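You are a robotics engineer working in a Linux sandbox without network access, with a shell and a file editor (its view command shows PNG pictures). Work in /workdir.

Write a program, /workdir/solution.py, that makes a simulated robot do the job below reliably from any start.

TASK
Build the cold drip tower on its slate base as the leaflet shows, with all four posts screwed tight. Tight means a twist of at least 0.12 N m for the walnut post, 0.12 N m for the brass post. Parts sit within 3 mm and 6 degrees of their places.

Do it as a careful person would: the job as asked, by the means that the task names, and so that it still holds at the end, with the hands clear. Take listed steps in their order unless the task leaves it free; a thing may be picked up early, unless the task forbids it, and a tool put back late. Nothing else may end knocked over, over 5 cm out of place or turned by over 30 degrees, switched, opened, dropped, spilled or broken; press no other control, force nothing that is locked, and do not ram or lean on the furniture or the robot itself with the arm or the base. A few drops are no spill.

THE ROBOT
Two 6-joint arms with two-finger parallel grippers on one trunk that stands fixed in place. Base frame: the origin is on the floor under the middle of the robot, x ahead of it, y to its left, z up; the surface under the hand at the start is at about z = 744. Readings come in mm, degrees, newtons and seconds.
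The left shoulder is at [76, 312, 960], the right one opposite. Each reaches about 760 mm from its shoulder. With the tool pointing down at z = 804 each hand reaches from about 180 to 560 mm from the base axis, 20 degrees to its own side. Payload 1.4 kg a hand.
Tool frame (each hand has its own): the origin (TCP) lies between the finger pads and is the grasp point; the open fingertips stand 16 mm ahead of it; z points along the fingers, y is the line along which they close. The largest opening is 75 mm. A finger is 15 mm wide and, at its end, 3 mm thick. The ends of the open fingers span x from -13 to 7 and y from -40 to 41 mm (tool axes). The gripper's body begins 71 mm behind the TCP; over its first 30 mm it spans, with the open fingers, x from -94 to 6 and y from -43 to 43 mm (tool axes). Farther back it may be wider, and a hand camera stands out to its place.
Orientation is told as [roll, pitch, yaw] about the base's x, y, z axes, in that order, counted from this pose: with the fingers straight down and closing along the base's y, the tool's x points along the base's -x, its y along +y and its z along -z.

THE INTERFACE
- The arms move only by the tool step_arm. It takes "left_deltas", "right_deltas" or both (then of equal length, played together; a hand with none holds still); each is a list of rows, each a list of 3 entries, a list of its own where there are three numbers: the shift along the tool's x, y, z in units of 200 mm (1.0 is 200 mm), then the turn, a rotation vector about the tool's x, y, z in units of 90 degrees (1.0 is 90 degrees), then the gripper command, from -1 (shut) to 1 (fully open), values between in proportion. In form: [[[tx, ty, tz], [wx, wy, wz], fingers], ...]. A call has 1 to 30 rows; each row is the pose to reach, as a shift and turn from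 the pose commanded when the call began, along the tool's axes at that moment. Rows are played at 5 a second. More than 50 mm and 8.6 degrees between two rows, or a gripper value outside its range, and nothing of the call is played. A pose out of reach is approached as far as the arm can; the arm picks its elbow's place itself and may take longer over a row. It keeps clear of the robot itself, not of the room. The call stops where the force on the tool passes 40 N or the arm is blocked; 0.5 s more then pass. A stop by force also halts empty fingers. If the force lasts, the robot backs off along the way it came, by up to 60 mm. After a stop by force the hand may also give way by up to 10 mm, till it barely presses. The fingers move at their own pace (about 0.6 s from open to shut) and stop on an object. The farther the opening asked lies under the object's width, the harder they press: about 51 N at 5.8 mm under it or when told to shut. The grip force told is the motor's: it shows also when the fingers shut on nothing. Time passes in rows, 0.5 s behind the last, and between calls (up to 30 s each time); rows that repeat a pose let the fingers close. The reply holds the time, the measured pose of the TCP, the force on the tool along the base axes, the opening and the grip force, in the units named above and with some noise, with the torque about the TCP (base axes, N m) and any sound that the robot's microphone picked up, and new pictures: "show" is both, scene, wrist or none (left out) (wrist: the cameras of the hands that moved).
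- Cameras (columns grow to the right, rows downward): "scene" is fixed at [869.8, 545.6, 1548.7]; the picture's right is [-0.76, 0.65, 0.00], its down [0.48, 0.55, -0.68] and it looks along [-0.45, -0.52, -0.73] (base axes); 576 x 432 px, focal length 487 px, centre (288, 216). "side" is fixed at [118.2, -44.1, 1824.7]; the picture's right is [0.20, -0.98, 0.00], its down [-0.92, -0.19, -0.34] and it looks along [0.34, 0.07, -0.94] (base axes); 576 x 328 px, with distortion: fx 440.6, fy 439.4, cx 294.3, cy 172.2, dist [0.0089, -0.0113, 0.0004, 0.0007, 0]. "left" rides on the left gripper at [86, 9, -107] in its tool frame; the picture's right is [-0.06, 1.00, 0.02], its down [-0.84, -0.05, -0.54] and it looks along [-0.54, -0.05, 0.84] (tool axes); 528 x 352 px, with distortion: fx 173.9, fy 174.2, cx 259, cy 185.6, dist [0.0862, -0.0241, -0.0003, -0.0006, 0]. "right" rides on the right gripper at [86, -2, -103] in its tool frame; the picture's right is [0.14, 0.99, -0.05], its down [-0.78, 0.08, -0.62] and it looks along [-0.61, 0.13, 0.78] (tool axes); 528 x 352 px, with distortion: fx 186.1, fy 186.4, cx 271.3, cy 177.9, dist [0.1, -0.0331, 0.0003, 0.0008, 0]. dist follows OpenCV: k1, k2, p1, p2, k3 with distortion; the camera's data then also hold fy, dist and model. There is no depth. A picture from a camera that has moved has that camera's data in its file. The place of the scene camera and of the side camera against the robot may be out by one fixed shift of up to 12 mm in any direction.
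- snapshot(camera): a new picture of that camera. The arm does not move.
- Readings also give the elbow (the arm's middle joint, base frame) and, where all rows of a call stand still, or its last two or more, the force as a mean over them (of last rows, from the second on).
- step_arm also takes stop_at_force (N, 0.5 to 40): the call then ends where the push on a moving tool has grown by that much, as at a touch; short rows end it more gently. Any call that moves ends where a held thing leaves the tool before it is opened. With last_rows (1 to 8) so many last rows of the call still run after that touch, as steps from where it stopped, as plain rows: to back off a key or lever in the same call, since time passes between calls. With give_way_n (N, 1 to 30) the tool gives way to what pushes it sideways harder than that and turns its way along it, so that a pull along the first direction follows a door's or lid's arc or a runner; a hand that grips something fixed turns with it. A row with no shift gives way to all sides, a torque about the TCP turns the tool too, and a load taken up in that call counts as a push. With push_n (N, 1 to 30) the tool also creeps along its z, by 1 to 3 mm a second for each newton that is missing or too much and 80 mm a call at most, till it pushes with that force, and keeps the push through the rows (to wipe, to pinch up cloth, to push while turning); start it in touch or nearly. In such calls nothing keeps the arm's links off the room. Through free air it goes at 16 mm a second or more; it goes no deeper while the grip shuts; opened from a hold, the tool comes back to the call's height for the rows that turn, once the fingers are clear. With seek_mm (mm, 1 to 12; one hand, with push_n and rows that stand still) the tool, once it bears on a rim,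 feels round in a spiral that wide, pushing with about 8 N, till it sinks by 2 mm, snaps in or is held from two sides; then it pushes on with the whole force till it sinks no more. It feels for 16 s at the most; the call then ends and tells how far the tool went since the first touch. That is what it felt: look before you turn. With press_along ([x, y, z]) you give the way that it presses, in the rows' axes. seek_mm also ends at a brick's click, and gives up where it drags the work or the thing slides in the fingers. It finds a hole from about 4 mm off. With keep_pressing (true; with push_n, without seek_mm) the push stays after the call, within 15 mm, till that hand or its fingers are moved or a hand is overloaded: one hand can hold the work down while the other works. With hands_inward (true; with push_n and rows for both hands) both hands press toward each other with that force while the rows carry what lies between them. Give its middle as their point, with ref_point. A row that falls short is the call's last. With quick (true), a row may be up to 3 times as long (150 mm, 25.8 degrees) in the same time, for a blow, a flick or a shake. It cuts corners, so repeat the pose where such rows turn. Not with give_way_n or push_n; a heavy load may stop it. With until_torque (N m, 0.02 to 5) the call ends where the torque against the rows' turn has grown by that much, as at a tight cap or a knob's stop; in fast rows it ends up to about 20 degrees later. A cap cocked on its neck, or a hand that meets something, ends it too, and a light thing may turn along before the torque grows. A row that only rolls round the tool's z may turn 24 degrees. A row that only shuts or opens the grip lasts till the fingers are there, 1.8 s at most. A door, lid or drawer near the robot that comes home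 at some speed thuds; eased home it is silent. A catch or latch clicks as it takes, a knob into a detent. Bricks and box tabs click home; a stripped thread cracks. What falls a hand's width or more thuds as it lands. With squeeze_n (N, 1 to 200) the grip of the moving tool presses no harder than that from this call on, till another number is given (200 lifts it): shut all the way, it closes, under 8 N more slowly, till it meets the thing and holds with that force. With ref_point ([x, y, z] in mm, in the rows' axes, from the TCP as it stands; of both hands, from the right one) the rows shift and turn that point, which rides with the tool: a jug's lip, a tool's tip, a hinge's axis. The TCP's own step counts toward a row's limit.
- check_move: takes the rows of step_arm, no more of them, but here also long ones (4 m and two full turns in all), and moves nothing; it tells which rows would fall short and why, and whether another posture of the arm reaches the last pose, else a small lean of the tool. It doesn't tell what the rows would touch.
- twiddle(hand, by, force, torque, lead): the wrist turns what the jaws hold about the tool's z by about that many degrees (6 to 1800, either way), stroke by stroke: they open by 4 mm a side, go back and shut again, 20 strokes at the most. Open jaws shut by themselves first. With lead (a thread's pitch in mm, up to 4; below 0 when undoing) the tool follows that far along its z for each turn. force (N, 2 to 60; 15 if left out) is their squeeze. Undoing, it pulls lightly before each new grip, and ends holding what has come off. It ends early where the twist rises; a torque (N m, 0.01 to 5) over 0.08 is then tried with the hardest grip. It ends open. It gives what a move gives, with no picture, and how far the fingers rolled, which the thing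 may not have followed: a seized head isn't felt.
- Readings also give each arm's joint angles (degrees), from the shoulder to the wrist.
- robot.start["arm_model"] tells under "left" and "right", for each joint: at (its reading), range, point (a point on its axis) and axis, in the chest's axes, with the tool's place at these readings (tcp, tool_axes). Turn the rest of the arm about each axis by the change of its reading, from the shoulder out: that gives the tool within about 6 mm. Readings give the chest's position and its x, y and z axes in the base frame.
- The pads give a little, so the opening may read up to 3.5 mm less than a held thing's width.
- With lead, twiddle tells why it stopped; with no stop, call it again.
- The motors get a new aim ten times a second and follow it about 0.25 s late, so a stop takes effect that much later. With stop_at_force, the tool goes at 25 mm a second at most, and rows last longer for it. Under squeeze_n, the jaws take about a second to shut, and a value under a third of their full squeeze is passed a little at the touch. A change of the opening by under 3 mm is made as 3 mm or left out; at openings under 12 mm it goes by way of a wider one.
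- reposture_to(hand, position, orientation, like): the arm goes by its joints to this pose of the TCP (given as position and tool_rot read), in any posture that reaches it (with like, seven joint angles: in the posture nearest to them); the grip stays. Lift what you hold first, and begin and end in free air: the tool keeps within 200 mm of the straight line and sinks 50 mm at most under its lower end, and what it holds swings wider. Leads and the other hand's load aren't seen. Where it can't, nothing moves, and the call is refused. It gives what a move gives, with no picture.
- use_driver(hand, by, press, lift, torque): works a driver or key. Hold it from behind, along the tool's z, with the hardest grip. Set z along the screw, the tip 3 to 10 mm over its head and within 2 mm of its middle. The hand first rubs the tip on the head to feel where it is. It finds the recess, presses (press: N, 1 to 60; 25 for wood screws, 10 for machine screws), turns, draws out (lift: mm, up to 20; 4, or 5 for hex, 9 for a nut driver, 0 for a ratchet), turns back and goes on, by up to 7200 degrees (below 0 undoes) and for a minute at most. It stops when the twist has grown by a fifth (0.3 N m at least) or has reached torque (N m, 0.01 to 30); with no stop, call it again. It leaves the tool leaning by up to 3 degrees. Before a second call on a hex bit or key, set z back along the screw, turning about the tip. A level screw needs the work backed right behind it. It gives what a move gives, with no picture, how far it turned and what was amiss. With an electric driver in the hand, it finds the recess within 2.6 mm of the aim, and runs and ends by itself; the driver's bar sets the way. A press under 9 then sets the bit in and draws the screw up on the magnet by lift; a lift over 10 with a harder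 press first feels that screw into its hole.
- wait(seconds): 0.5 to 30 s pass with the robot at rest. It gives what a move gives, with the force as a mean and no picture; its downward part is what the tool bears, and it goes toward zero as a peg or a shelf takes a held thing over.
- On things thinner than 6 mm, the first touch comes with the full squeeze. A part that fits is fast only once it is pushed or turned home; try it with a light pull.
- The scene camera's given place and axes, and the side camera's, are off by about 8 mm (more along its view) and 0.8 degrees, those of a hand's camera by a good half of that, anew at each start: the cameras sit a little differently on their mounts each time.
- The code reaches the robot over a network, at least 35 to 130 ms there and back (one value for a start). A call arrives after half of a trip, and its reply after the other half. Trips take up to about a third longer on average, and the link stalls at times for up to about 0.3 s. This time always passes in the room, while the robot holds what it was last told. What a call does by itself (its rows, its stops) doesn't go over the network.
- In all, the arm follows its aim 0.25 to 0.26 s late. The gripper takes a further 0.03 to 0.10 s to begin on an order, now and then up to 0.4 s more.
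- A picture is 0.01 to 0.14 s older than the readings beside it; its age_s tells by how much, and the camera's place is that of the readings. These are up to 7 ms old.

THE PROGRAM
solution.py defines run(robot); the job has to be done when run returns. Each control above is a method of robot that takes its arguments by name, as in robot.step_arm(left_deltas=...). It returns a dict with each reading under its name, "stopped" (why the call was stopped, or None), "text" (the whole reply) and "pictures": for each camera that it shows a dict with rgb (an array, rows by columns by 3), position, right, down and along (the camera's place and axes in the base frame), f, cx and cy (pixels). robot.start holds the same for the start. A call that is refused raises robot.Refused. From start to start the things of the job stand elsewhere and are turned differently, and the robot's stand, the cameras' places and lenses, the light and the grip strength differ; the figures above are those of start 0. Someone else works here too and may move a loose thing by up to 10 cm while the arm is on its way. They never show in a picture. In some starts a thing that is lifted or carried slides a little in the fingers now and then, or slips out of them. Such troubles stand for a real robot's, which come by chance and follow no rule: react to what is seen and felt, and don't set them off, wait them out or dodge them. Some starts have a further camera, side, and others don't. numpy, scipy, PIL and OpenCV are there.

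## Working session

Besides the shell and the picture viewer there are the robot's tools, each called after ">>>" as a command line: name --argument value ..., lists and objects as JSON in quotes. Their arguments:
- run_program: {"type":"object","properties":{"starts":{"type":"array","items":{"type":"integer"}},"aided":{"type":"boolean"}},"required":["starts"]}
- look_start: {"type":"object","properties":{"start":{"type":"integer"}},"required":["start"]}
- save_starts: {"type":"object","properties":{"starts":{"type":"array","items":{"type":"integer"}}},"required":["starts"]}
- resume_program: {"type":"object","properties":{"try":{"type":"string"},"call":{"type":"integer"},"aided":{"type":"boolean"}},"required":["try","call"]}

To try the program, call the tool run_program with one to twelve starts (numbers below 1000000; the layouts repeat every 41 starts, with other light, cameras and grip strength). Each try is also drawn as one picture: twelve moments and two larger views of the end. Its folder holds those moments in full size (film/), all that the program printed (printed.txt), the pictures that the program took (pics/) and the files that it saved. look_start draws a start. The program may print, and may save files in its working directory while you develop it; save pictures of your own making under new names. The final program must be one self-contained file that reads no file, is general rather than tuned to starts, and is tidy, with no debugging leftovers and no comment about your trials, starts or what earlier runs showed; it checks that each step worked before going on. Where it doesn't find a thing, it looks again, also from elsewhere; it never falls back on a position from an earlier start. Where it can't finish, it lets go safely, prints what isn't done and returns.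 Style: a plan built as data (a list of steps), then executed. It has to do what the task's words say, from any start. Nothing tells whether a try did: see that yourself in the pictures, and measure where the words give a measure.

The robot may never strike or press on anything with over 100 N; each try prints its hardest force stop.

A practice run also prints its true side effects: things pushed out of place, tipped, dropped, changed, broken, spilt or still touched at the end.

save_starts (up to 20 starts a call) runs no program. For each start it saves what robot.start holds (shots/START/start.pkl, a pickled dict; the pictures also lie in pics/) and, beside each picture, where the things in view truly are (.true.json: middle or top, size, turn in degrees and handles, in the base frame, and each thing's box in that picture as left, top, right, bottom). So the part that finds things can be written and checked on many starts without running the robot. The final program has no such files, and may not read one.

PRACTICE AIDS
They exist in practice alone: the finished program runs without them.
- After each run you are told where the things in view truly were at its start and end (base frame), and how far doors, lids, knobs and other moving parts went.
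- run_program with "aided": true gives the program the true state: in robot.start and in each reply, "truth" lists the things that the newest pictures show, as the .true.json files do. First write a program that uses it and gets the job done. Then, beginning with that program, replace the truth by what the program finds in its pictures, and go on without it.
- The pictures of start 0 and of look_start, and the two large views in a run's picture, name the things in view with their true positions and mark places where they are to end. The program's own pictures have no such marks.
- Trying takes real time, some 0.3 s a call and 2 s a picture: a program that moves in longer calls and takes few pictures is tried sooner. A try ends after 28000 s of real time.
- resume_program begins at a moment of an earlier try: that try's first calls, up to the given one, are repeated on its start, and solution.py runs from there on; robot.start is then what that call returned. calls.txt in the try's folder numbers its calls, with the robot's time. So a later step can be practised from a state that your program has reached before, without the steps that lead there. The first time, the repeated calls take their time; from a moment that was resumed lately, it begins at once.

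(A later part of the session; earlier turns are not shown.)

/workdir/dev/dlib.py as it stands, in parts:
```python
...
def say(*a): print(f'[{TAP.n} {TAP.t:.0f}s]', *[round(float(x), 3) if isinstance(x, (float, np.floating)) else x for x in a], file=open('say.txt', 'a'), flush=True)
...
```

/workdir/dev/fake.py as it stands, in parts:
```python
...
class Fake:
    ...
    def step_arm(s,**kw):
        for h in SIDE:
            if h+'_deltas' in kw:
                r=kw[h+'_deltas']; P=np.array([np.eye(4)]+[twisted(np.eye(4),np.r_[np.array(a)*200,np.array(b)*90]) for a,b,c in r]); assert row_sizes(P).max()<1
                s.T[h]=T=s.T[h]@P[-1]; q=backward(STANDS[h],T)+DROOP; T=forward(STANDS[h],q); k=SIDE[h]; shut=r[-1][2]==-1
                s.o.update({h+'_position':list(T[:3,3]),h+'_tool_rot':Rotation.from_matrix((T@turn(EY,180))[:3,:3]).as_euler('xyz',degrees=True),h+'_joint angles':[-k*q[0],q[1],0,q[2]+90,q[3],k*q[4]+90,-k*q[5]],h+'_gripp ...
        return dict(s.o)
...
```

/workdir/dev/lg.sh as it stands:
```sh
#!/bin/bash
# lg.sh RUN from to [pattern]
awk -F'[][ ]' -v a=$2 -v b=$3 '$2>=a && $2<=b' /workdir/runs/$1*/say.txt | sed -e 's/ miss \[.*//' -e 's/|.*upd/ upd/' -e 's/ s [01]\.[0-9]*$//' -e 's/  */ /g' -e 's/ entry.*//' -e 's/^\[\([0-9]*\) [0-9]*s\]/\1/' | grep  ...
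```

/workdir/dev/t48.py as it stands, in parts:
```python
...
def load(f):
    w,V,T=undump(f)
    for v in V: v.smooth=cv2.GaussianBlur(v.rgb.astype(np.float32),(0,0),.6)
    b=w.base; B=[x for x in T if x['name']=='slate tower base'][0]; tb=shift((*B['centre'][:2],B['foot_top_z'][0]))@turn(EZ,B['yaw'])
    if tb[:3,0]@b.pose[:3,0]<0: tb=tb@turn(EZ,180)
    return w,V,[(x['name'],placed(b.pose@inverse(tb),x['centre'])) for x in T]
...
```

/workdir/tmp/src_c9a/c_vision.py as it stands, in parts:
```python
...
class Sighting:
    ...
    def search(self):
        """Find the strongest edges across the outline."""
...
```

View /workdir/tmp/a.png

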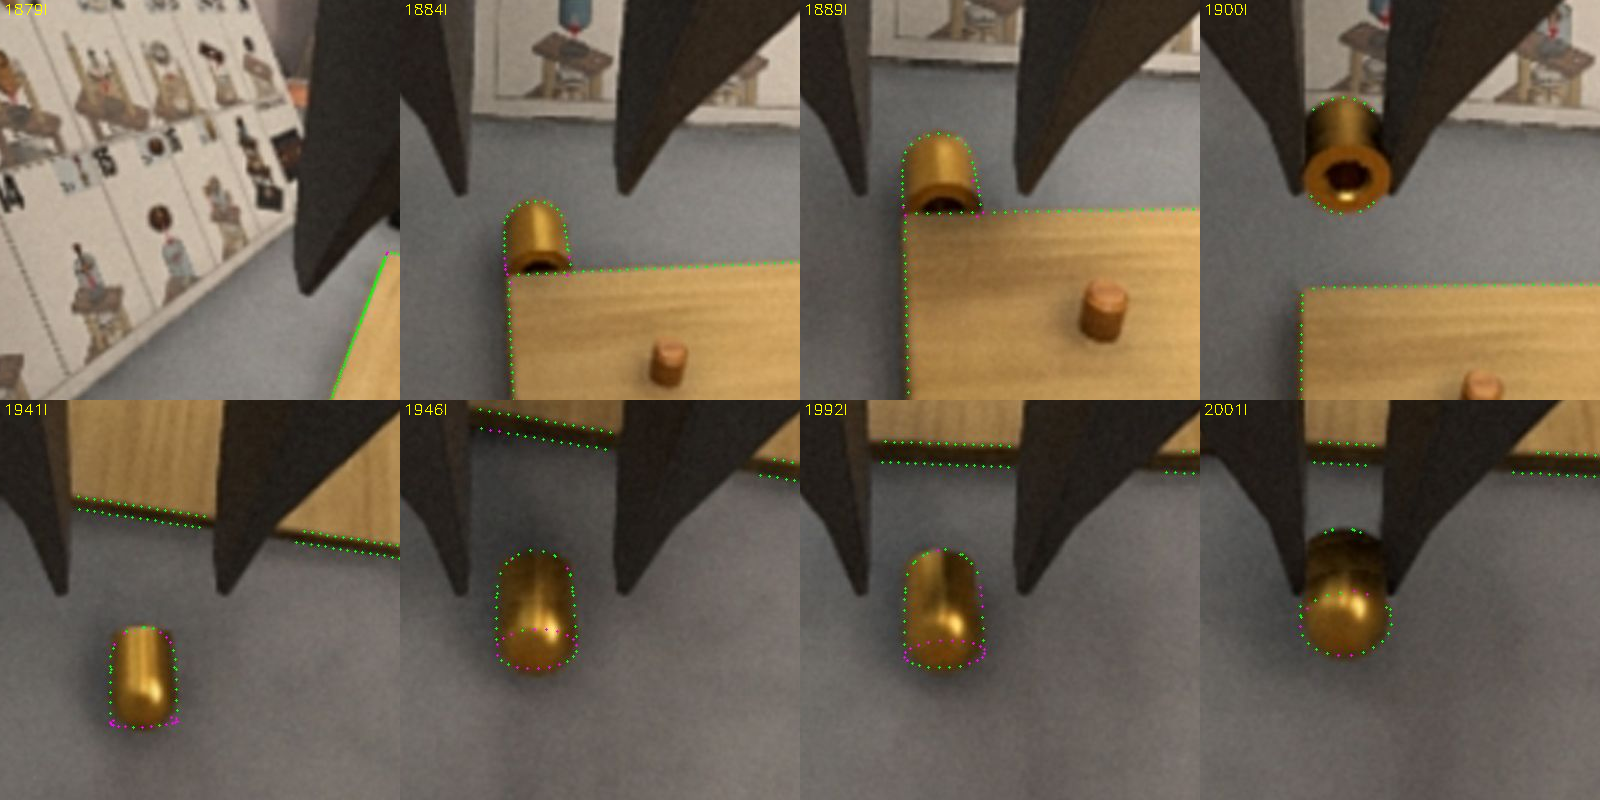

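```bash
cd /workdir && grep -E "settle|grip|FAILED|plan" runs/021_start99/say.txt | awk -F'[][ ]' '$2>=2207' | cut -c1-150; echo; grep -E "settle|grip|FAILED|follow" runs/021_start164/say.txt | awk -F'[][ ]' '($2>=1938 && $2<=1980) || ($2>=640 && $2<=690)' | cut -c1-150; cat dev/t35.py
```

```text
[2207 3038s]  plan brass_finial [425. 448. 732.] lean 0 left tilt 36 grip 0 merit -40.3 RELAY
[2207 3038s]  plan brass_finial [429. 379. 742.] lean 0 left tilt 36 grip 0 merit -40.4 RELAY
[2214 3079s]  plan brass_finial [422. 447. 733.] lean 0 left tilt 36 grip 0 merit -40.3 RELAY
[2223 3111s]  settle l [ 0.6 -2.3  0.5  0.1  0.   0. ] miss [-0.09  0.21  0.24  0.    0.1  -0.09]
[2228 3117s]  settle l [ 3.1 -0.8  3.1 -0.  -0.7 -0.2] miss [-0.09  0.21  0.24  0.    0.1  -0.09]
[2230 3121s]  settle l [ 4.  -0.6  3.2  0.2 -0.5 -0.1] miss [-0.09  0.21  0.24  0.    0.1  -0.09]
[2232 3125s]  settle l [ 3.3 -0.7  3.   0.2 -0.7 -0. ] miss [-0.09  0.21  0.24  0.    0.1  -0.09]
[2232 3125s] FAILED the fingers did not get round the brass finial in carry_out>bring>pick
[2234 3128s]  plan brass_finial [423. 448. 733.] lean 0 left tilt 42 grip 0 merit -37.9 RELAY
[2234 3128s]  plan brass_finial [428. 378. 743.] lean 0 left tilt 42 grip 0 merit -37.2 RELAY
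[2237 3160s]  plan brass_finial [428. 379. 743.] lean 0 left tilt 48 grip 0 merit -36.8 RELAY
[2246 3184s]  settle l [ 1.8 -1.8 -0.  -0.1 -0.1 -0. ] miss [-0.13  0.26  0.11  0.11  0.09 -0.18]
[2251 3191s]  settle l [ 1.1 -1.7 -1.  -0.1 -0.  -0.2] miss [-0.13  0.26  0.11  0.11  0.09 -0.18]
[2253 3196s]  settle l [ 1.3 -2.3 -0.3 -0.2  0.  -0.2] miss [-0.13  0.26  0.11  0.11  0.09 -0.18]
[2255 3200s]  settle l [ 1.5 -1.8 -0.1 -0.2 -0.2 -0.1] miss [-0.13  0.26  0.11  0.11  0.09 -0.18]
[2257 3202s]  grip l 0 {'squeeze_n': 30.0} -> 17.9 27.0
[2269 3219s]  settle l [-0.6 -0.3 -2.8  0.4  0.4 -0. ] miss [-0.14  0.36  0.09  0.18  0.11 -0.18]
[2273 3223s]  settle l [ 0.   0.2 -2.3  0.3  0.3 -0.1] miss [-0.12  0.43  0.07  0.23  0.09 -0.14]
[2289 3240s] FAILED the fingers did not get round the brass finial in carry_out>bring>pick
[2289 3240s]  plan brass_finial [423. 449. 733.] lean 0 left tilt 42 grip 0 merit -41.5 RELAY
[2289 3240s]  plan brass_finial [377.  56. 980.] lean 0 right tilt 66 grip 0 merit -20.3 
[2296 3265s]  plan brass_finial [376.  55. 980.] lean 1 right tilt 66 grip 0 merit -18.4 
[2305 3281s]  settle r [-1.5 -0.3 -2.5 -0.3  0.1  0.3] miss [ 0.03  0.22  0.39 -0.1   0.03 -0.06]
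[2310 3287s]  settle r [-0.2 -0.1 -1.   0.1  0.   0.1] miss [ 0.03  0.22  0.39 -0.1   0.03 -0.06]
[2312 3289s]  grip r 0 {'squeeze_n': 30.0} -> 17.9 27.3
[2324 3308s]  settle r [-0.5 -2.3 -4.8 -0.6  0.5 -0.4] miss [ 0.01  0.18  0.57 -0.1  -0.1  -0.05]
[2328 3313s]  settle r [ 1.1 -0.9 -5.  -0.5  0.3 -0.2] miss [-0.    0.27  0.58 -0.05 -0.17 -0.1 ]
[2332 3318s]  settle r [ 0.1  0.3 -3.5 -0.4  0.4 -0.2] miss [ 0.01  0.32  0.59 -0.05 -0.24 -0.05]
[2346 3332s]  plan brass_finial [423. 449. 733.] lean 0 left tilt 42 grip 0 merit -11.1 
[2353 3345s]  plan brass_finial [422. 448. 733.] lean 0 left tilt 42 grip 0 merit -11.1 
[2362 3357s]  settle l [ 1.2 -2.6  0.1 -0.  -0.1 -0. ] miss [-0.1   0.25  0.22 -0.03  0.07 -0.11]
[2367 3363s]  settle l [ 3.5 -0.8  3.   0.  -0.7 -0. ] miss [-0.1   0.25  0.22 -0.03  0.07 -0.11]
[2369 3367s]  settle l [ 3.9 -0.6  3.   0.3 -0.6 -0. ] miss [-0.1   0.25  0.22 -0.03  0.07 -0.11]
[2371 3371s]  settle l [ 3.3  0.1  3.1  0.1 -0.6  0. ] miss [-0.1   0.25  0.22 -0.03  0.07 -0.11]
[2371 3371s] FAILED the fingers did not get round the brass finial in carry_out>bring>pick
[2373 3374s]  plan brass_finial [423. 448. 733.] lean 0 left tilt 42 grip 0 merit -8.2 
[2376 3378s]  plan brass_finial [423. 449. 733.] lean 0 left tilt 48 grip 0 merit -8.4 
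[2385 3388s]  settle l [ 2.1 -0.8  0.8  0.1 -0.2  0.1] miss [-0.15  0.26  0.14 -0.03  0.14 -0.18]
[2390 3394s]  settle l [ 1.1 -0.5  1.   0.  -0.2  0.2] miss [-0.15  0.26  0.14 -0.03  0.14 -0.18]
[2392 3398s]  settle l [ 1.5 -0.5  0.7 -0.  -0.3 -0. ] miss [-0.15  0.26  0.14 -0.03  0.14 -0.18]
[2394 3400s]  grip l 0 {'squeeze_n': 30.0} -> 17.9 28.1
[2406 3417s]  settle l [ 0.3  0.3 -3.3  0.5  0.5 -0.1] miss [-0.13  0.42  0.08  0.09  0.13 -0.13]
[2410 3421s]  settle l [-1.2  0.5 -2.3  0.2  0.5 -0.2] miss [-0.11  0.44  0.09  0.17  0.07 -0.12]

[641 920s]  plan glass_server [ 563. -259.  758.] lean 0 right tilt 24 grip 0 merit -7.8 
[648 927s]  follow r 6 [ 0.6 -2.5  2.6 -0.2  0.1 -0.3] tz 0.09
[650 931s]  settle r [ 0.7 -1.  -1.2 -0.3  0.1  0. ] miss [-0.01  0.33  0.12  0.05 -0.05 -0.04]
[653 933s]  follow r 5 [ 2.3 -2.5  2.5 -0.1 -0.5 -0.2] tz 0.08
[655 938s]  settle r [-1.5  2.2 -3.2 -0.1  0.3  0.3] miss [-0.01  0.33  0.12  0.05 -0.05 -0.04]
[657 942s]  settle r [-1.9 -1.7 -1.5 -0.2  0.3  0.1] miss [-0.01  0.33  0.12  0.05 -0.05 -0.04]
[659 946s]  settle r [-4.   0.3 -6.6 -0.1  0.9 -0. ] miss [-0.01  0.33  0.12  0.05 -0.05 -0.04]
[659 946s] FAILED the fingers did not get round the glass server in carry_out>bring>pick
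[661 949s]  follow r 10 [ 0.2  2.6 -0.9 -0.   0.1  0.2] tz -0.09
[661 949s]  plan glass_server [ 563. -259.  757.] lean 0 right tilt 18 grip 0 merit -4.8 
[664 954s]  plan glass_server [ 562. -260.  758.] lean 0 right tilt 30 grip 0 merit -4.9 
[671 963s]  follow r 6 [ 0.3 -1.3  0.6 -0.2  0.1 -0.2] tz 0.11
[673 968s]  settle r [ 1.7 -0.4  2.2 -0.2 -0.2 -0.1] miss [-0.    0.32 -0.04  0.17 -0.1  -0.03]
[676 970s]  follow r 6 [ 2.2 -1.1  2.2 -0.2 -0.4 -0.1] tz 0.12
[678 974s]  settle r [ 0.1 -0.  -2.  -0.1 -0.1  0.1] miss [-0.    0.32 -0.04  0.17 -0.1  -0.03]
[680 979s]  settle r [ 0.3 -0.1 -1.4 -0.   0.1 -0.1] miss [-0.    0.32 -0.04  0.17 -0.1  -0.03]
[682 981s]  grip r 0 {'squeeze_n': 25} -> 57.8 24.9
[684 984s]  follow r 10 [-4.8 -1.  -7.4 -0.2  1.3  0. ] tz -0.09
[1943 2818s]  follow l 6 [ 1.7 -3.6  1.1 -0.  -0.2 -0.2] tz 0.08
[1945 2822s]  settle l [-0.6 -0.  -2.  -0.2  0.   0.1] miss [ 0.01  0.29  0.27 -0.09 -0.04 -0.01]
[1948 2825s]  follow l 8 [ 1.9 -2.   3.9 -0.6 -0.5 -0.5] tz -0.02
[1950 2830s]  settle l [ 1.9 -1.4  4.4  0.4 -0.4 -0. ] miss [ 0.01  0.29  0.27 -0.09 -0.04 -0.01]
[1952 2834s]  settle l [ 2.9 -0.2  4.6  0.5 -0.5 -0.3] miss [ 0.01  0.29  0.27 -0.09 -0.04 -0.01]
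[1954 2839s]  settle l [ 1.8 -1.1  4.7  0.3 -0.3 -0.3] miss [ 0.01  0.29  0.27 -0.09 -0.04 -0.01]
[1954 2839s] FAILED the fingers did not get round the brass finial in carry_out>bring>pick
[1956 2842s]  follow l 10 [-1.2  0.3 -1.2 -0.1  0.3  0.3] tz -0.13
[1956 2842s]  plan brass_finial [453. 248. 760.] lean 0 left tilt 48 grip 0 merit -41.0 RELAY
[1956 2842s]  plan brass_finial [444. 394. 761.] lean 107 left tilt 90 grip 0 merit -18.4 
[1959 2860s]  plan brass_finial [439. 399. 758.] lean 95 left tilt 84 grip 0 merit -16.5 
[1966 2870s]  follow l 7 [ 1.7 -1.3  1.8 -0.  -0.3 -0.2] tz 0.09
[1968 2875s]  settle l [ 1.5 -1.4  0.  -0.2  0.   0.1] miss [-0.01  0.35  0.09  0.02 -0.09 -0.07]
[1971 2877s]  follow l 5 [ 0.2  0.4  4.5 -0.2 -0.1  0.3] tz 0.11
[1973 2881s]  settle l [ 0.4  1.1  5.2  0.4 -0.3 -0. ] miss [-0.01  0.35  0.09  0.02 -0.09 -0.07]
[1975 2885s]  settle l [ 0.3  0.8  5.2  0.5 -0.1 -0.1] miss [-0.01  0.35  0.09  0.02 -0.09 -0.07]
[1977 2890s]  settle l [-0.5  0.1  5.5  0.6 -0.3 -0.2] miss [-0.01  0.35  0.09  0.02 -0.09 -0.07]
[1977 2890s] FAILED the fingers did not get round the brass finial in carry_out>bring>pick
[1979 2893s]  follow l 10 [-2.2  2.9 -1.8 -0.1  0.3  0.4] tz -0.15
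[1979 2893s]  plan brass_finial [454. 247. 760.] lean 0 left tilt 54 grip 0 merit -32.7 RELAY
[1979 2893s]  plan brass_finial [442. 394. 756.] lean 101 left tilt 90 grip 1 merit -24.3 
import pickle,sys,numpy as np
L=pickle.load(open(f'/workdir/runs/{sys.argv[1]}/calls.pkl','rb'))
for n in range(int(sys.argv[2]),int(sys.argv[3])):
    name,kw,o=L[n-1]
    if name in('check_move','snapshot'): continue
    print(n,name,[k for k in kw],o.get('stopped'),'L',o['left_position'],'R',o['right_position'])
```

```bash
cd /workdir && python3 - <<'E'
import pickle
for r,ns,h in (('99',(2223,2226,2228,2230,2232,2246,2251,2362,2367,2385,2390),'left'),('164',(1945,1950,1952,1973,1996),'left')):
  L=pickle.load(open(f'/workdir/runs/021_start{r}/calls.pkl','rb'))
  for n in ns:
    o=L[n-1][2]
    print(n,o[h+'_position'],o[h+'_tool_rot'],o[h+'_ft_force'],o[h+'_torque'],o[h+'_joint angles'])
E
grep -n "JOINT_LOW\|JOINT_HIGH" src/a_geometry.py | head -3; python3 dev/mont.py 021_start99 0.5 2 2224l 2363l 2386l 2247l
```

```text
2223 [419.0, 436.9, 764.4] [-0.4, -35.3, 21.9] [-1.1, 0.4, -1.3] [-0.03, 0.01, 0.0] [-20.9, 27.1, 0.0, 132.6, -14.9, 90.1, 0.8]
2226 [429.8, 442.1, 753.5] [-0.6, -35.6, 22.0] [-4.2, -3.1, 3.9] [-0.05, 0.12, 0.14] [-21.2, 30.9, 0.0, 130.1, -16.7, 89.9, 0.7]
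2228 [431.5, 441.1, 753.7] [-0.7, -35.8, 21.6] [-0.1, 0.7, -0.2] [0.0, -0.02, -0.02] [-21.0, 31.0, 0.0, 130.1, -16.9, 89.7, 0.6]
2230 [432.3, 441.4, 753.7] [-0.5, -35.8, 21.6] [0.9, -1.0, 0.1] [-0.03, 0.03, 0.0] [-20.9, 31.1, 0.0, 129.8, -16.7, 90.0, 0.6]
2232 [431.6, 441.2, 753.5] [-0.5, -36.0, 21.7] [-0.2, 0.8, 0.5] [-0.06, 0.04, -0.04] [-20.9, 31.0, 0.0, 130.1, -17.1, 89.9, 0.7]
2246 [430.9, 360.0, 772.6] [-0.7, -48.2, 63.6] [0.4, -0.4, -0.4] [-0.03, 0.04, 0.04] [4.2, 29.8, 0.0, 128.3, -1.9, 133.2, 58.0]
2251 [436.2, 371.0, 760.7] [-0.6, -48.1, 63.5] [0.5, 0.0, -0.9] [-0.02, 0.0, -0.02] [2.2, 32.7, 0.0, 127.7, -5.8, 132.4, 55.4]
2362 [418.8, 436.5, 761.9] [-0.8, -41.4, 22.0] [-0.1, -0.4, -0.2] [0.02, -0.02, -0.03] [-21.0, 27.3, 0.0, 138.9, -27.5, 89.8, 0.8]
2367 [432.1, 441.3, 752.6] [-0.9, -42.0, 21.8] [0.8, 0.7, 1.0] [-0.02, 0.0, -0.03] [-21.0, 31.1, 0.0, 136.0, -29.1, 89.6, 0.6]
2385 [420.0, 435.3, 760.5] [-0.7, -47.8, 31.8] [0.0, 0.2, -2.8] [0.03, -0.05, 0.04] [-17.4, 29.1, 0.0, 143.7, -39.7, 99.9, 9.8]
2390 [430.1, 441.8, 750.1] [-0.8, -47.8, 32.2] [-1.0, -0.2, -0.4] [-0.02, 0.0, 0.0] [-18.0, 32.9, 0.0, 140.7, -40.7, 99.7, 9.6]
1945 [459.2, 375.0, 776.3] [-1.7, 13.0, -84.1] [2.0, 0.0, -0.7] [0.02, 0.03, 0.05] [0.6, 45.6, 0.0, 92.6, 45.0, 102.7, -83.0]
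1950 [462.8, 373.6, 762.3] [-9.9, 27.4, -86.5] [-1.7, -0.4, 1.3] [0.01, -0.05, 0.04] [5.1, 59.3, 0.0, 77.1, 58.8, 115.0, -75.6]
1952 [463.8, 374.4, 762.4] [-9.8, 27.5, -86.7] [2.2, -1.5, 1.4] [-0.03, -0.06, 0.01] [5.0, 59.3, 0.0, 77.1, 58.7, 115.1, -75.9]
1973 [459.9, 375.4, 761.4] [0.3, 16.8, -85.0] [1.5, -0.8, 1.9] [0.01, 0.08, 0.01] [2.1, 47.0, 0.0, 95.6, 39.2, 106.8, -82.7]
1996 [459.5, 379.4, 766.5] [7.9, 2.9, -84.6] [0.7, 0.6, 0.6] [0.02, 0.02, 0.0] [-3.8, 37.9, 0.0, 107.0, 27.2, 93.1, -88.8]
130:JOINT_LOW = np.array([-140, -88, -74, -88, -88, -118])
131:JOINT_HIGH = np.array([140, 118, 85, 88, 88, 118])
168:    return np.minimum(joints - JOINT_LOW, JOINT_HIGH - joints).min(axis=-1)
```

View /workdir/tmp/a.png

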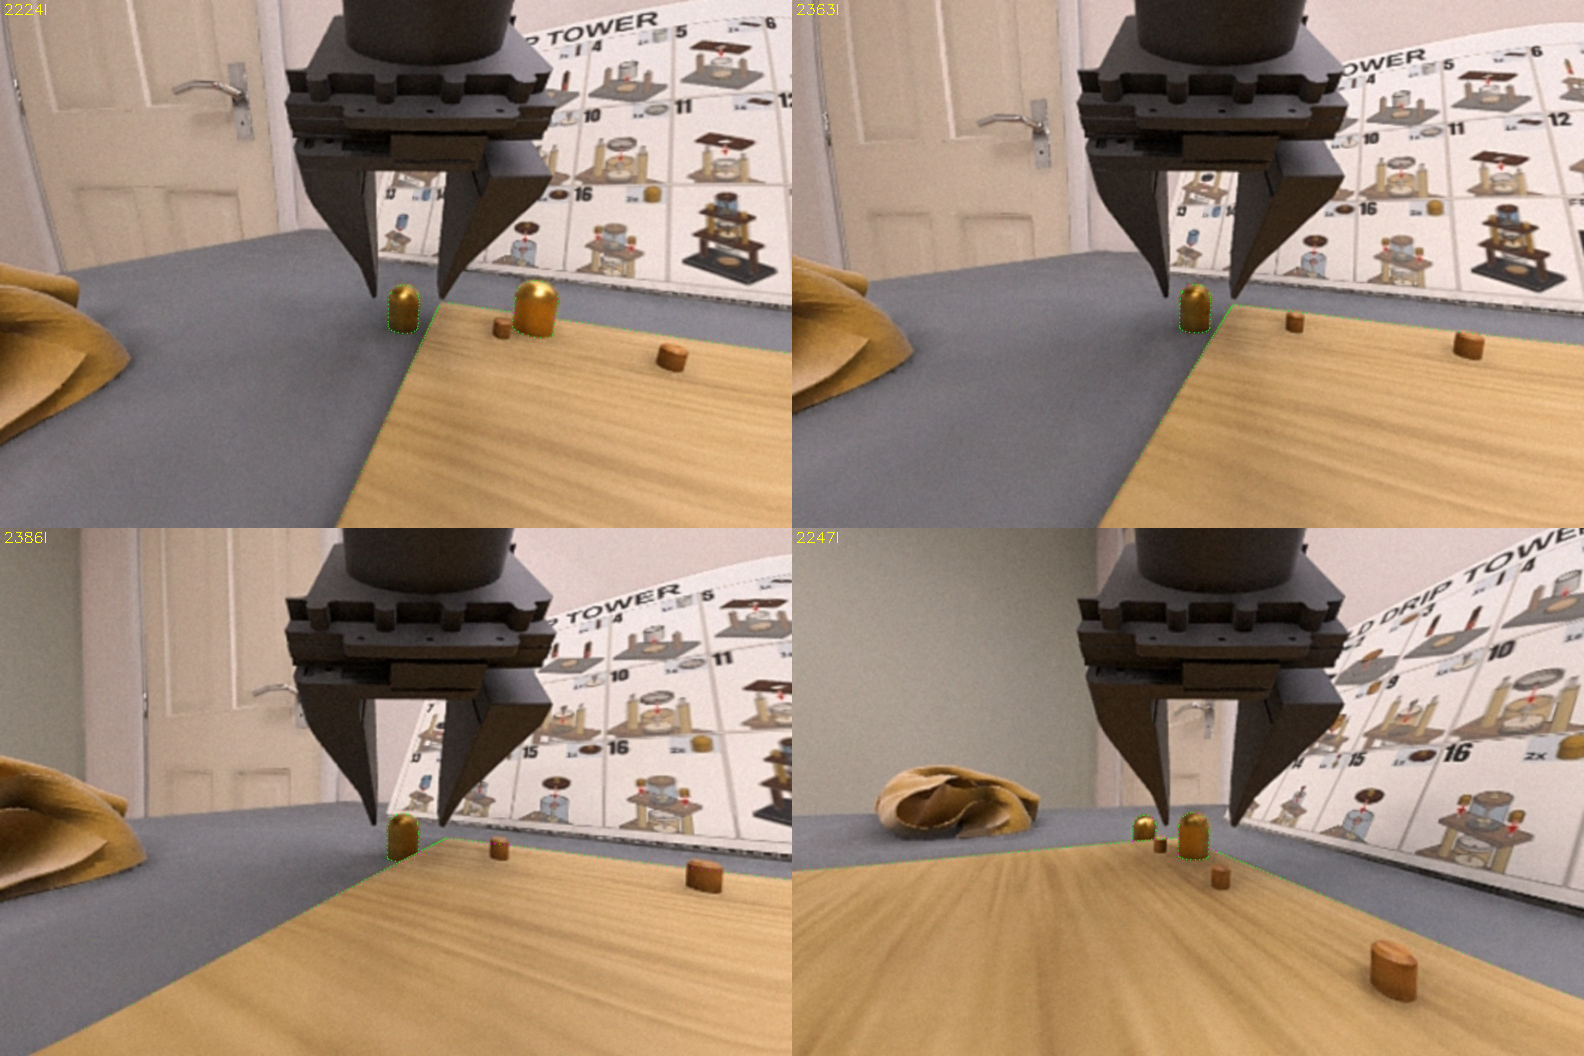

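```bash
cd /workdir && bash dev/lg.sh 021_start99 520 660 "grip|follow|FAIL|sweep|MISFIT|DONE" | cut -c1-90 | head -60; python3 - <<'E'
import pickle
for r,ns,h in (('99',(579,581,583,585,726,728,730,732,773,775,807,809,811),'left'),('117',(553,555,557),'right')):
  L=pickle.load(open(f'/workdir/runs/021_start{r}/calls.pkl','rb'))
  for n in ns:
    o=L[n-1][2]
    if h+'_position' in o: print(n,len(L[n-1][1].get(h+'_deltas',[])),o[h+'_position'],o[h+'_ft_force'],o[h+'_torque'],o[h+'_gripper_width'],o[h+'_finger_force'],o['time'],bool(o['stopped']))
E
```

```text
522 follow l 28 [-0.2 0. -0.9 0.2 0.4 -0.6] tz -0.08
525 grip l 0 {'squeeze_n': 42} -> 19.1 33.9
527 follow l 3 [-0.2 0.2 -0.6 0.3 -0.1 0.3] tz 0.09
529 grip l 0 {'squeeze_n': 17} -> 19.1 18.8
533 follow l 26 [-0.1 -0.9 -0.4 -0.1 -0.1 1.6] tz 0.25
539 follow l 28 [-0.9 0.3 -0.2 -0.1 0. -0.6] tz -0.06
542 grip l 0 {'squeeze_n': 42} -> 19.1 34.2
544 follow l 3 [ 0.6 -0. 0.7 0.2 -0.1 1.1] tz 0.24
548 follow l 2 [-0.1 1.2 -0.5 0.1 0.1 -0.3] tz -0.1
551 grip l 0 {'squeeze_n': 42} -> 19.1 33.5
553 follow l 3 [-0. -0.5 -0.2 0.1 0.1 1.3] tz 0.23
555 grip l 0 {'squeeze_n': 17} -> 19.1 18.1
559 follow l 26 [-0.1 -1.1 0.2 -0.3 0.1 1.3] tz 0.29
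565 follow l 28 [-0.8 -0. -0.4 -0. 0.1 -0.7] tz -0.09
568 grip l 0 {'squeeze_n': 42} -> 19.1 38.1
570 follow l 3 [ 0. -0.3 -0.4 0.1 0. 1. ] tz 0.24
574 follow l 2 [ 0.2 0.6 -1.1 0. 0.1 -0.3] tz -0.07
577 grip l 0 {'squeeze_n': 42} -> 19.1 38.7
579 follow l 3 [-0. -0.1 -0.8 -0. -0. 1.3] tz 0.21
581 grip l 0 {'squeeze_n': 17} -> 19.1 18.2
585 FAILED the left arm was stopped: stopped in row 8 (left hand): the held thing left the
591 follow l 10 [-0.1 -1.7 -1.2 -0. -0.1 -0.2] tz 0.11
591 sweep left 224 0.0
600 follow l 7 [ 0.1 -0.9 1.2 0.1 -0. -0.1] tz -0.04
602 follow l 3 [-0.6 -1.2 0.1 0.2 -0. -0.2] tz 0.08
604 follow l 3 [-0.3 -0.3 -0.1 0.1 0.1 -0.5] tz -0.09
606 follow l 3 [-0.3 -1.1 0.3 -0.1 -0.2 0.2] tz 0.05
608 follow l 3 [ 0.2 -0.2 -0.1 -0. 0. -0.3] tz -0.05
610 follow l 3 [-0.4 -1.3 0.5 -0.1 -0.1 -0.1] tz 0.11
612 follow l 3 [-0.1 -0.4 -0.4 0. 0. -0.3] tz -0.09
615 grip l 0 {'squeeze_n': 42} -> 19.1 33.9
617 follow l 3 [ 0.2 -0.3 -0.6 0.1 0. 1.2] tz 0.18
619 grip l 0 {'squeeze_n': 17} -> 19.1 18.1
623 follow l 26 [-0.2 -1.2 0.1 -0.3 -0.2 1.2] tz 0.26
629 follow l 28 [-0.4 0.3 -0.5 0. 0.1 -0.6] tz -0.04
632 grip l 0 {'squeeze_n': 42} -> 19.1 33.8
634 follow l 3 [ 0. -0.7 -0.6 0.2 0.1 1.1] tz 0.24
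636 grip l 0 {'squeeze_n': 17} -> 19.5 17.7
640 follow l 26 [-0.1 -1.2 0.2 -0.5 -0.2 1.3] tz 0.27
646 follow l 28 [-0.2 -0. -0.2 -0.1 0. -0.7] tz -0.08
649 grip l 0 {'squeeze_n': 42} -> 19.1 39.0
651 follow l 3 [-0.3 -0.7 -0.6 -0. 0.1 1.3] tz 0.21
653 grip l 0 {'squeeze_n': 17} -> 19.1 18.1
657 follow l 26 [-1.3 -1.9 0.1 -0.3 0.1 1.4] tz 0.23
579 6 [363.9, 56.6, 838.9] [-5.2, 2.6, -0.2] [0.05, 0.11, 0.21] 19.1 33.4 790.1 False
581 3 [364.1, 56.1, 839.0] [-0.6, 0.2, 0.0] [0.04, 0.03, 0.01] 19.1 18.2 791.4 False
583 30 [365.9, 48.2, 841.2] [4.7, -4.7, 0.7] [0.02, -0.02, 0.12] 18.7 14.3 798.2 False
585 22 [363.0, 40.7, 840.4] [-0.6, 0.3, -0.4] [0.06, 0.02, -0.04] 0.8 0.0 800.6 True
726 3 [363.9, 57.5, 839.3] [-1.1, 0.7, -0.1] [-0.01, -0.05, 0.02] 19.1 39.0 1022.9 False
728 6 [364.3, 58.1, 839.2] [-6.0, 1.4, 0.3] [0.01, 0.05, 0.22] 19.1 34.4 1024.8 False
730 3 [364.2, 57.2, 839.7] [-0.1, 0.2, 0.6] [-0.01, 0.01, 0.02] 19.1 18.2 1026.0 False
732 30 [370.2, 42.0, 841.0] [0.8, -0.3, 0.4] [0.0, 0.0, -0.04] 0.0 0.0 1033.2 True
773 3 [364.0, 56.7, 839.1] [0.8, -1.0, 0.6] [-0.02, 0.03, -0.02] 19.1 18.7 1072.1 False
775 30 [369.6, 41.8, 841.1] [0.0, -0.1, -0.1] [0.07, -0.01, 0.01] 0.0 43.3 1079.8 True
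807 3 [364.3, 57.1, 839.5] [-0.4, 0.6, -0.1] [-0.01, -0.01, 0.02] 19.1 17.6 1112.2 False
809 30 [366.5, 48.7, 841.8] [6.7, -8.5, -0.2] [0.08, 0.08, 0.11] 17.9 13.9 1119.4 False
811 22 [363.5, 42.0, 840.9] [0.0, 0.3, 0.3] [0.03, 0.05, -0.1] 0.0 0.1 1121.7 True
553 5 [327.0, 1.0, 842.1] [-3.9, -5.5, 0.2] [-0.04, -0.08, 0.22] 17.6 33.4 796.8 False
555 3 [327.9, 1.1, 842.8] [-0.3, -1.1, -0.2] [0.01, -0.04, 0.02] 17.8 18.1 798.0 False
557 30 [345.8, 6.6, 839.9] [0.6, 0.0, 0.0] [-0.03, 0.08, -0.04] 0.0 43.7 805.8 True
```

```bash
cd /workdir && bash dev/lg.sh 021_start115 630 720 "FAIL|sweep|MISFIT|DONE|obs|EXAM|follow . 3 " | cut -c1-100; bash dev/lg.sh 021_start115 880 960 "FAIL|sweep|MISFIT|DONE|obs|EXAM|follow . 3 " | cut -c1-100;  bash dev/lg.sh 021_start117 585 660 "FAIL|sweep|MISFIT|DONE|obs|EXAM|follow . 3 " | cut -c1-100
```

```text
641 obs r walnut_post=0.85 slate_base=0.97 upd [-0.1 -0.1 -0.1 -0. 0. 0. ]
645 follow r 3 [-0.3 -0. -0.7 -0. 0.3 0.8] tz 0.17
660 obs r walnut_post=0.75 slate_base=0.96 upd [-0. -0.1 0.3 0. -0. -0. ]
660 EXAMINE walnut_post
668 obs lr walnut_post=0.94 slate_base=0.83 upd [ 1.4 -1. 2.1 0.1 -0.1 -0. ]
668 FAILED the second walnut post did not come tight in carry_out>screw
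668 sweep right 224 0.0
677 obs r walnut_post=0.80 slate_base=0.96 upd [-0.1 0.1 0.4 -0. 0. 0. ]
681 follow r 3 [ 0.9 -0.2 1. 0.1 -0.1 -0.1] tz 0.07
683 follow r 3 [-0.6 1.3 -0.7 0.2 -0.1 -0.2] tz -0.05
685 follow r 3 [ 0.3 -0.8 0.8 -0. -0.1 -0.2] tz 0.09
687 follow r 3 [-0.6 1.2 -1. 0. -0.1 -0.2] tz -0.01
689 follow r 3 [ 0.7 -0.6 0.9 -0.1 -0.1 -0.1] tz 0.11
691 follow r 3 [ 0.2 0.6 0.9 0.1 -0.1 -0. ] tz -0.05
692 obs r walnut_post=0.87 slate_base=0.97 upd [ 0. 0.3 -0.9 0. 0. 0. ]
696 follow r 3 [-0.5 -0.2 1.1 0.2 0.2 0.8] tz 0.18
709 obs r walnut_post=0.85 slate_base=0.95 upd [-0.1 0.2 -0.2 0. 0. 0. ]
713 follow r 3 [-0.1 -0.9 -0.1 -0.2 0.3 0.5] tz 0.15
883 follow r 3 [-0.4 -0.1 -0.5 0.1 0.1 0.9] tz 0.2
898 obs r walnut_post=0.74 slate_base=0.97 upd [ 0. -0.2 -0.4 0. -0. -0. ]
898 EXAMINE walnut_post
904 obs lr walnut_post=0.93 slate_base=0.82 upd [ 0.7 -0.6 2.7 0.1 -0.1 0. ]
904 FAILED the second walnut post did not come tight in carry_out>screw
904 sweep right 224 0.0
911 obs r walnut_post=0.80 slate_base=0.96 upd [-0. 0. -0.4 -0. 0.1 -0. ]
915 follow r 3 [-0.7 -1.9 0.9 -0. 0. -0.2] tz 0.08
917 follow r 3 [-0.7 0.3 0.3 0.1 -0.1 -0.2] tz -0.07
919 follow r 3 [-0.4 -0.2 1.5 -0.1 0.1 -0.3] tz 0.06
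921 follow r 3 [-0.7 1.7 -0.9 0. 0. 0.1] tz -0.04
923 follow r 3 [-0.2 0.1 1. -0.1 0.1 -0.1] tz 0.04
925 follow r 3 [-0.8 1.6 -0. 0. 0. 0.1] tz -0.07
926 obs r walnut_post=0.88 slate_base=0.96 upd [-0. 0.2 -0.9 -0. 0. 0. ]
930 follow r 3 [-0.7 0.1 0.6 0.1 0. 0.8] tz 0.21
943 obs r walnut_post=0.88 slate_base=0.96 upd [-0. 0.1 -0.3 0. -0. 0. ]
947 follow r 3 [-0.5 -0.4 -0.9 0.1 0.2 1. ] tz 0.23
952 obs r walnut_post=0.82 slate_base=0.96 upd [-0. 0.1 -0.1 0. -0. 0. ]
956 follow r 3 [-0.4 -0.2 -0.1 -0.2 0.3 0.6] tz 0.21
587 follow r 3 [-0.3 0. -0.8 -0.1 0.2 1.4] tz 0.3
592 obs r walnut_post=0.78 slate_base=0.97 upd [-0.1 0. -0.1 0. 0. -0. ]
596 follow r 3 [-0.5 0.4 -0.6 0.4 0.3 1.2] tz 0.22
603 obs r walnut_post=0.84 slate_base=0.96 upd [ 0.1 0. -0.2 0. 0. -0. ]
603 EXAMINE walnut_post
609 obs lr walnut_post=0.77 slate_base=0.58 upd [ 1.7 2.8 1. -0.5 -0.1 0. ]
609 MISFIT walnut_post free [ 1. 3.2 -1. ] askew 0.5
609 FAILED the second walnut post did not come tight in carry_out>screw
609 sweep right 224 0.0
616 obs r walnut_post=0.37 slate_base=0.96 upd [ 0. -0.1 0.2 0. -0. -0. ]
620 follow r 3 [ 1.6 -0.6 0.8 -0.1 -0.1 -0.3] tz 0.09
622 follow r 3 [-0.3 1.6 -0.1 0.1 0.3 0. ] tz -0.1
624 follow r 3 [ 2. 0.7 1.8 0.2 -0.2 -0.2] tz 0.05
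626 follow r 3 [-0.1 0.6 -1. -0.1 -0. -0.2] tz -0.04
628 follow r 3 [ 1. -0.5 0.9 0.3 -0.1 0.1] tz 0.06
630 follow r 3 [-0.1 0.6 -0.3 -0.1 0.1 -0.1] tz -0.07
631 obs r walnut_post=0.77 slate_base=0.86 upd [-0.7 -1.5 -0.4 0.4 -0.3 -0.1]
635 follow r 3 [-1. 0.6 0.4 -0.1 0.2 1.2] tz 0.26
640 obs r walnut_post=0.79 slate_base=0.97 upd [-0.5 -0.7 -0.3 0. 0. -0. ]
644 follow r 3 [-0.4 0.2 -0.1 0.1 0.5 1.2] tz 0.25
651 obs r walnut_post=0.83 slate_base=0.97 upd [-0.1 -0.2 -0.6 0. 0.1 -0. ]
651 EXAMINE walnut_post
657 obs lr walnut_post=0.81 slate_base=0.75 upd [ 0.8 -0.2 1.8 0.4 -0.2 -0. ]
657 MISFIT walnut_post free [ 0.4 0.3 -0.3] askew 0.6
657 DONE second walnut post 373 s
```

```bash
cd /workdir; python3 - <<'E'
import pickle,re,glob
import numpy as np
for d in sorted(glob.glob('/workdir/runs/021*')):
    cur=None; out=[]; sq=None
    for l in open(d+'/say.txt'):
        if 'STEP' in l:
            if cur and 'post' in cur: print(d[-3:],cur[:9],' '.join(out[:44]))
            cur=l.split('STEP ')[1]; out=[]
        m=re.search(r"squeeze_n': (\d+)",l)
        if m: sq=m[1]
        if 'sweep' in l: out.append('|'+l.split()[-1][:2]); idle=[]; sq=None
        m=re.search(r'follow . (\d+) \[(.*)\] tz (\S+)',l)
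        if m and out:
            if sq=='42': out.append(f'{100*float(m[3]):.0f}')
            elif sq=='17': out.append(f'({100*float(m[3]):.0f})')
            elif len(idle)<6 and m[1]=='3':
                idle.append(float(m[3]))
                if len(idle)==6: out.append(f'i{100*np.mean(idle[::2]):.0f}')
            sq=None
E
```

```text
100 first wal |0. i6 13 (7) 10 (3) 8 (8) 6 (9) 10 (20) 28 26
100 second wa |0. i7 7 (5) 7 (6) 6 (7) 6 (9) 8 (17) 29 25
100 first bra |12 i9 10 (9) 12 (9) 13 (11) 10 (9) 9 (8) 9 (9) 8 (19) 31 29
100 second br |18 i8 9 (10) 9 (10) 7 (9) 11 (9) 7 (10) 6 (12) 12 (9) 19 (17) 30 29
115 first wal |24 i9 9 (7) 8 (9) 8 (11) 12 (7) 11 (11) 9 (12) 6 (11) 15 (13) 8 (9) 20 (20) 33 30
115 second wa |0. i6 9 (7) 5 (6) 5 (8) 6 (8) 7 (20) 28 18 (26) 18 (19) 18 (20) 20 (24) 20 (16) 16 (22) 17 (22) |0. i9 18 (16) 15 (22) 24 (22) 21 (22) 20 (22) 23 (16) 23 (18) 20
115 first bra |30 i9 9 (11) 8 (10) 12 (7) 10 (11) 8 (13) 10 (6) 10 (14) 11 (9) 9 (9) 9 (4) 9 (24) 35 38
115 second br |18 i7 8 (11) 6 (11) 9 (12) 9 (8) 13 (11) 9 (9) 11 (10) 9 (12) 10 (19) 30 30
116 first wal |24 i10 10 (9) 11 (12) 11 (8) 10 (11) 7 (12) 12 (11) 8 (7) 9 (10) 12 (11) 8 (6) 13 (23) 43 38
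116 second wa |18 i8 10 (11) 7 (11) 10 (8) 9 (13) 9 (9) 12 (11) 10 (9) 15 (11) 12 (13) 11 (30) 47 48
116 first bra |42 i9 11 (15) 10 (10) 10 (12) 11 (12) 12 (9) 9 (11) 9 (10) 13 (8) 12 (10) 11 (11) 15 (25) 22 (13) 33 21 (14) 33 32
116 second br |36 i10 10 (14) 8 (12) 11 (13) 12 (17) 12 (12) 9 (13) 15 (11) 10 (13) 15 (8) 13 (14) 11 (13) 19 (19) 47 48
117 first wal |12 i10 10 (11) 9 (10) 10 (10) 9 (9) 11 (7) 11 (8) 13 (22) 28 27
117 second wa |0. i8 8 (8) 10 (9) 8 (11) 11 (8) 8 (9) 22 (3) |0. i6 30 22 |0. i7 26 25
117 first bra |24 i9 7 (12) 11 (11) 11 (8) 11 (13) 8 (11) 9 (11) 7 (10) 12 (11) 10 (13) 10 (20) 31 30
117 second br |12 i7 11 (12) 8 (7) 7 (8) 9 (12) 9 (7) 10 (11) 8 (10) 11 (7) 10 (26) 34 28
125 first wal |0. i6 12 (14) 11 (12) 10 (16) 10 (9) 9 (14) 10 (29) 29 35
125 second wa |0. i8 10 (5) 8 (10) 8 (8) 12 (7) 11 (7) 10 (20) 39 33
125 first bra |24 i11 9 (11) 11 (9) 12 (10) 12 (11) 11 (9) 11 (11) 10 (10) 15 (9) 11 (13) 8 (14) 10 (7) 14 (19) 47 39
125 second br |18 i8 7 (10) 11 (9) 6 (10) 10 (12) 11 (9) 12 (11) 10 (12) 11 (10) 12 (11) 15 (24) 30 34
164 first wal |30 i9 13 (12) 10 (16) 10 (14) 12 (13) 11 (16) 7 (11) 10 (13) 13 (14) 12 (15) 11 (11) 10 (10) 15 (21) 26 46
164 second wa |0. i7 8 (13) 10 (5) 11 (8) 9 (10) 10 (10) 13 (18) 31 35
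164 first bra |42 i10 14 (14) 13 (10) 15 (18) 12 (11) 9 (14) 11 (11) 10 (18) 12 (16) 13 (10) 10 (14) 9 (13) 10 (24) 27 35
164 second br |24 i10 14 (11) 12 (12) 9 (8) 12 (9) 10 (11) 12 (12) 12 (13) 10 (15) 9 (17) 12 (13) 12 (18) 23 (21) 28 30
t90 first wal |6. i5 9 (9) 8 (7) 10 (8) 6 (6) 9 (26) 28 35
t90 second wa |12 i10 8 (10) 12 (12) 9 (7) 12 (11) 13 (12) 7 (10) 13 (6) 13 (22) 27 29
t90 first bra |24 i9 8 (11) 6 (11) 9 (11) 14 (10) 10 (9) 11 (15) 7 (12) 9 (11) 12 (8) 9 (9) 7 (22) 43 39
t90 second br |36 i8 12 (12) 10 (9) 10 (18) 15 (11) 13 (11) 10 (9) 8 (13) 13 (13) 11 (8) 12 (24) 33 26
t97 first wal |0. i6 10 (6) 7 (8) 7 (8) 4 (7) 5 (23) 40 46
t97 second wa |0. i6 15 (7) 8 (6) 7 (6) 8 (8) 12 (25) 29 32
t97 first bra |24 i7 9 (7) 10 (10) 10 (10) 7 (9) 11 (5) 9 (7) 6 (7) 9 (8) 8 (11) 5 (7) 9 (27) 27 24
t97 second br |24 i9 10 (12) 12 (11) 9 (10) 10 (12) 9 (9) 11 (11) 12 (12) 12 (12) 11 (10) 8 (10) 13 (26) 31 39
t99 first wal |24 i9 12 (12) 9 (12) 9 (12) 12 (14) 11 (10) 12 (13) 10 (12) 13 (27) 43 65
t99 second wa |0. i8 13 (9) 9 (8) 10 (11) 15 (8) 9 (25) 24 23 (29) 24 21 (11) |0. i8 18 (26) 24 (27) 21 (23) 25 21 (26) 24 (27) 22 (21) 22 (8) |0. i9 25 18 (6) |0. i8 24 (7)
t99 first bra |30 i12 9 (9) 13 (11) 13 (15) 11 (10) 15 (10) 12 (16) 12 (11) 10 (8) 12 (9) 13 (13) 16 (11) 15 (23) 40 37
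t99 second br |18 i10 11 (13) 8 (12) 9 (10) 11 (12) 15 (11) 16 (9) 10 (11) 12 (10) 12 (19) 28 31
```

```bash
cd /workdir && bash dev/lg.sh 021_start115 520 570 "grip|follow" | cut -c1-90; grep -h "squeeze_n': 50" runs/021_start{115,99,97}/say.txt | cut -c1-70 | awk '{printf "%s ", $NF}'; echo; sed -n '530,540p' runs/021_start115/calls.txt | cut -c1-150; cp solution.py tmp/sol_021.py; cat > solution.py <<'E'
def run(robot):
    h='right'
    def mv(angles,f,**k):
        o=robot.step_arm(**{h+'_deltas':[[[0,0,0],[0,0,a/90],f] for a in angles]},**k); return o
    def show(tag,o): print(tag,'tz',o[h+'_torque'][2],'yaw',o[h+'_tool_rot'][2],'w',o[h+'_gripper_width'],'F',o[h+'_finger_force'],(o['stopped'] or '')[:60])
    for k in range(2):
        show('idle',mv([8,16],0.1)); mv([-8,-16,-16],0.1)
    for sq in (17,42,200):
        for rows,kw in (([8,16],{}),([8,16],{}),([8,16,16,16],{}),([4,8,12,16],{'until_torque':.12}),([4,8,12,16],{'until_torque':.18}),([4,8,12,16],{'until_torque':.26})):
            y0=mv([0,0,0],-1,squeeze_n=sq)[h+'_tool_rot'][2]
            o=mv(rows,-1,**kw); show(f'{sq} {rows} {kw}',o)
            mv([0,0,0],0.1); d=(o[h+'_tool_rot'][2]-y0) if o['stopped'] else -16
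            mv([d/2,d,d],0.1)
E
```

```text
523 follow r 26 [ 0.9 -0.7 0.2 0.3 -0.3 0.9] tz 0.2
529 follow r 28 [-0.3 0.3 -1.2 -0.2 0.2 -0. ] tz -0.07
532 grip r 0 {'squeeze_n': 42} -> 17.9 34.4
534 follow r 3 [-0.2 -0.3 -0.6 0. 0.2 1.2] tz 0.28
538 follow r 2 [-0.7 0.9 -1.5 0.1 -0. 0. ] tz -0.08
541 grip r 0 {'squeeze_n': 42} -> 17.9 34.2
543 follow r 3 [-0.8 0.2 -1.5 0.2 0.2 1.1] tz 0.18
545 grip r 0 {'squeeze_n': 17} -> 17.9 18.4
549 follow r 26 [ 1.1 -1. -0.4 0.2 -0.2 0.9] tz 0.26
555 follow r 28 [-0.3 0.9 -1.5 -0.1 0. -0. ] tz -0.08
558 grip r 0 {'squeeze_n': 42} -> 17.9 34.1
560 follow r 3 [-0.3 -0.4 -1.4 0.1 0.3 0.8] tz 0.18
562 grip r 0 {'squeeze_n': 17} -> 17.9 18.6
566 follow r 26 [ 1.4 -1.1 -0.6 0.2 -0.5 1.1] tz 0.19
46.0 46.1 46.2 45.7 46.7 49.7 49.5 49.1 40.6 43.9 44.7 55.1 55.3 55.1 55.1 55.0 55.3 55.0 
530 718.7 s snapshot
531 718.9 s check_move
532 721.5 s step_arm
533 721.6 s check_move
534 723.4 s step_arm
535 723.4 s check_move
536 724.8 s step_arm
537 724.8 s check_move
538 726.2 s step_arm
539 726.2 s snapshot
540 726.4 s check_move
```

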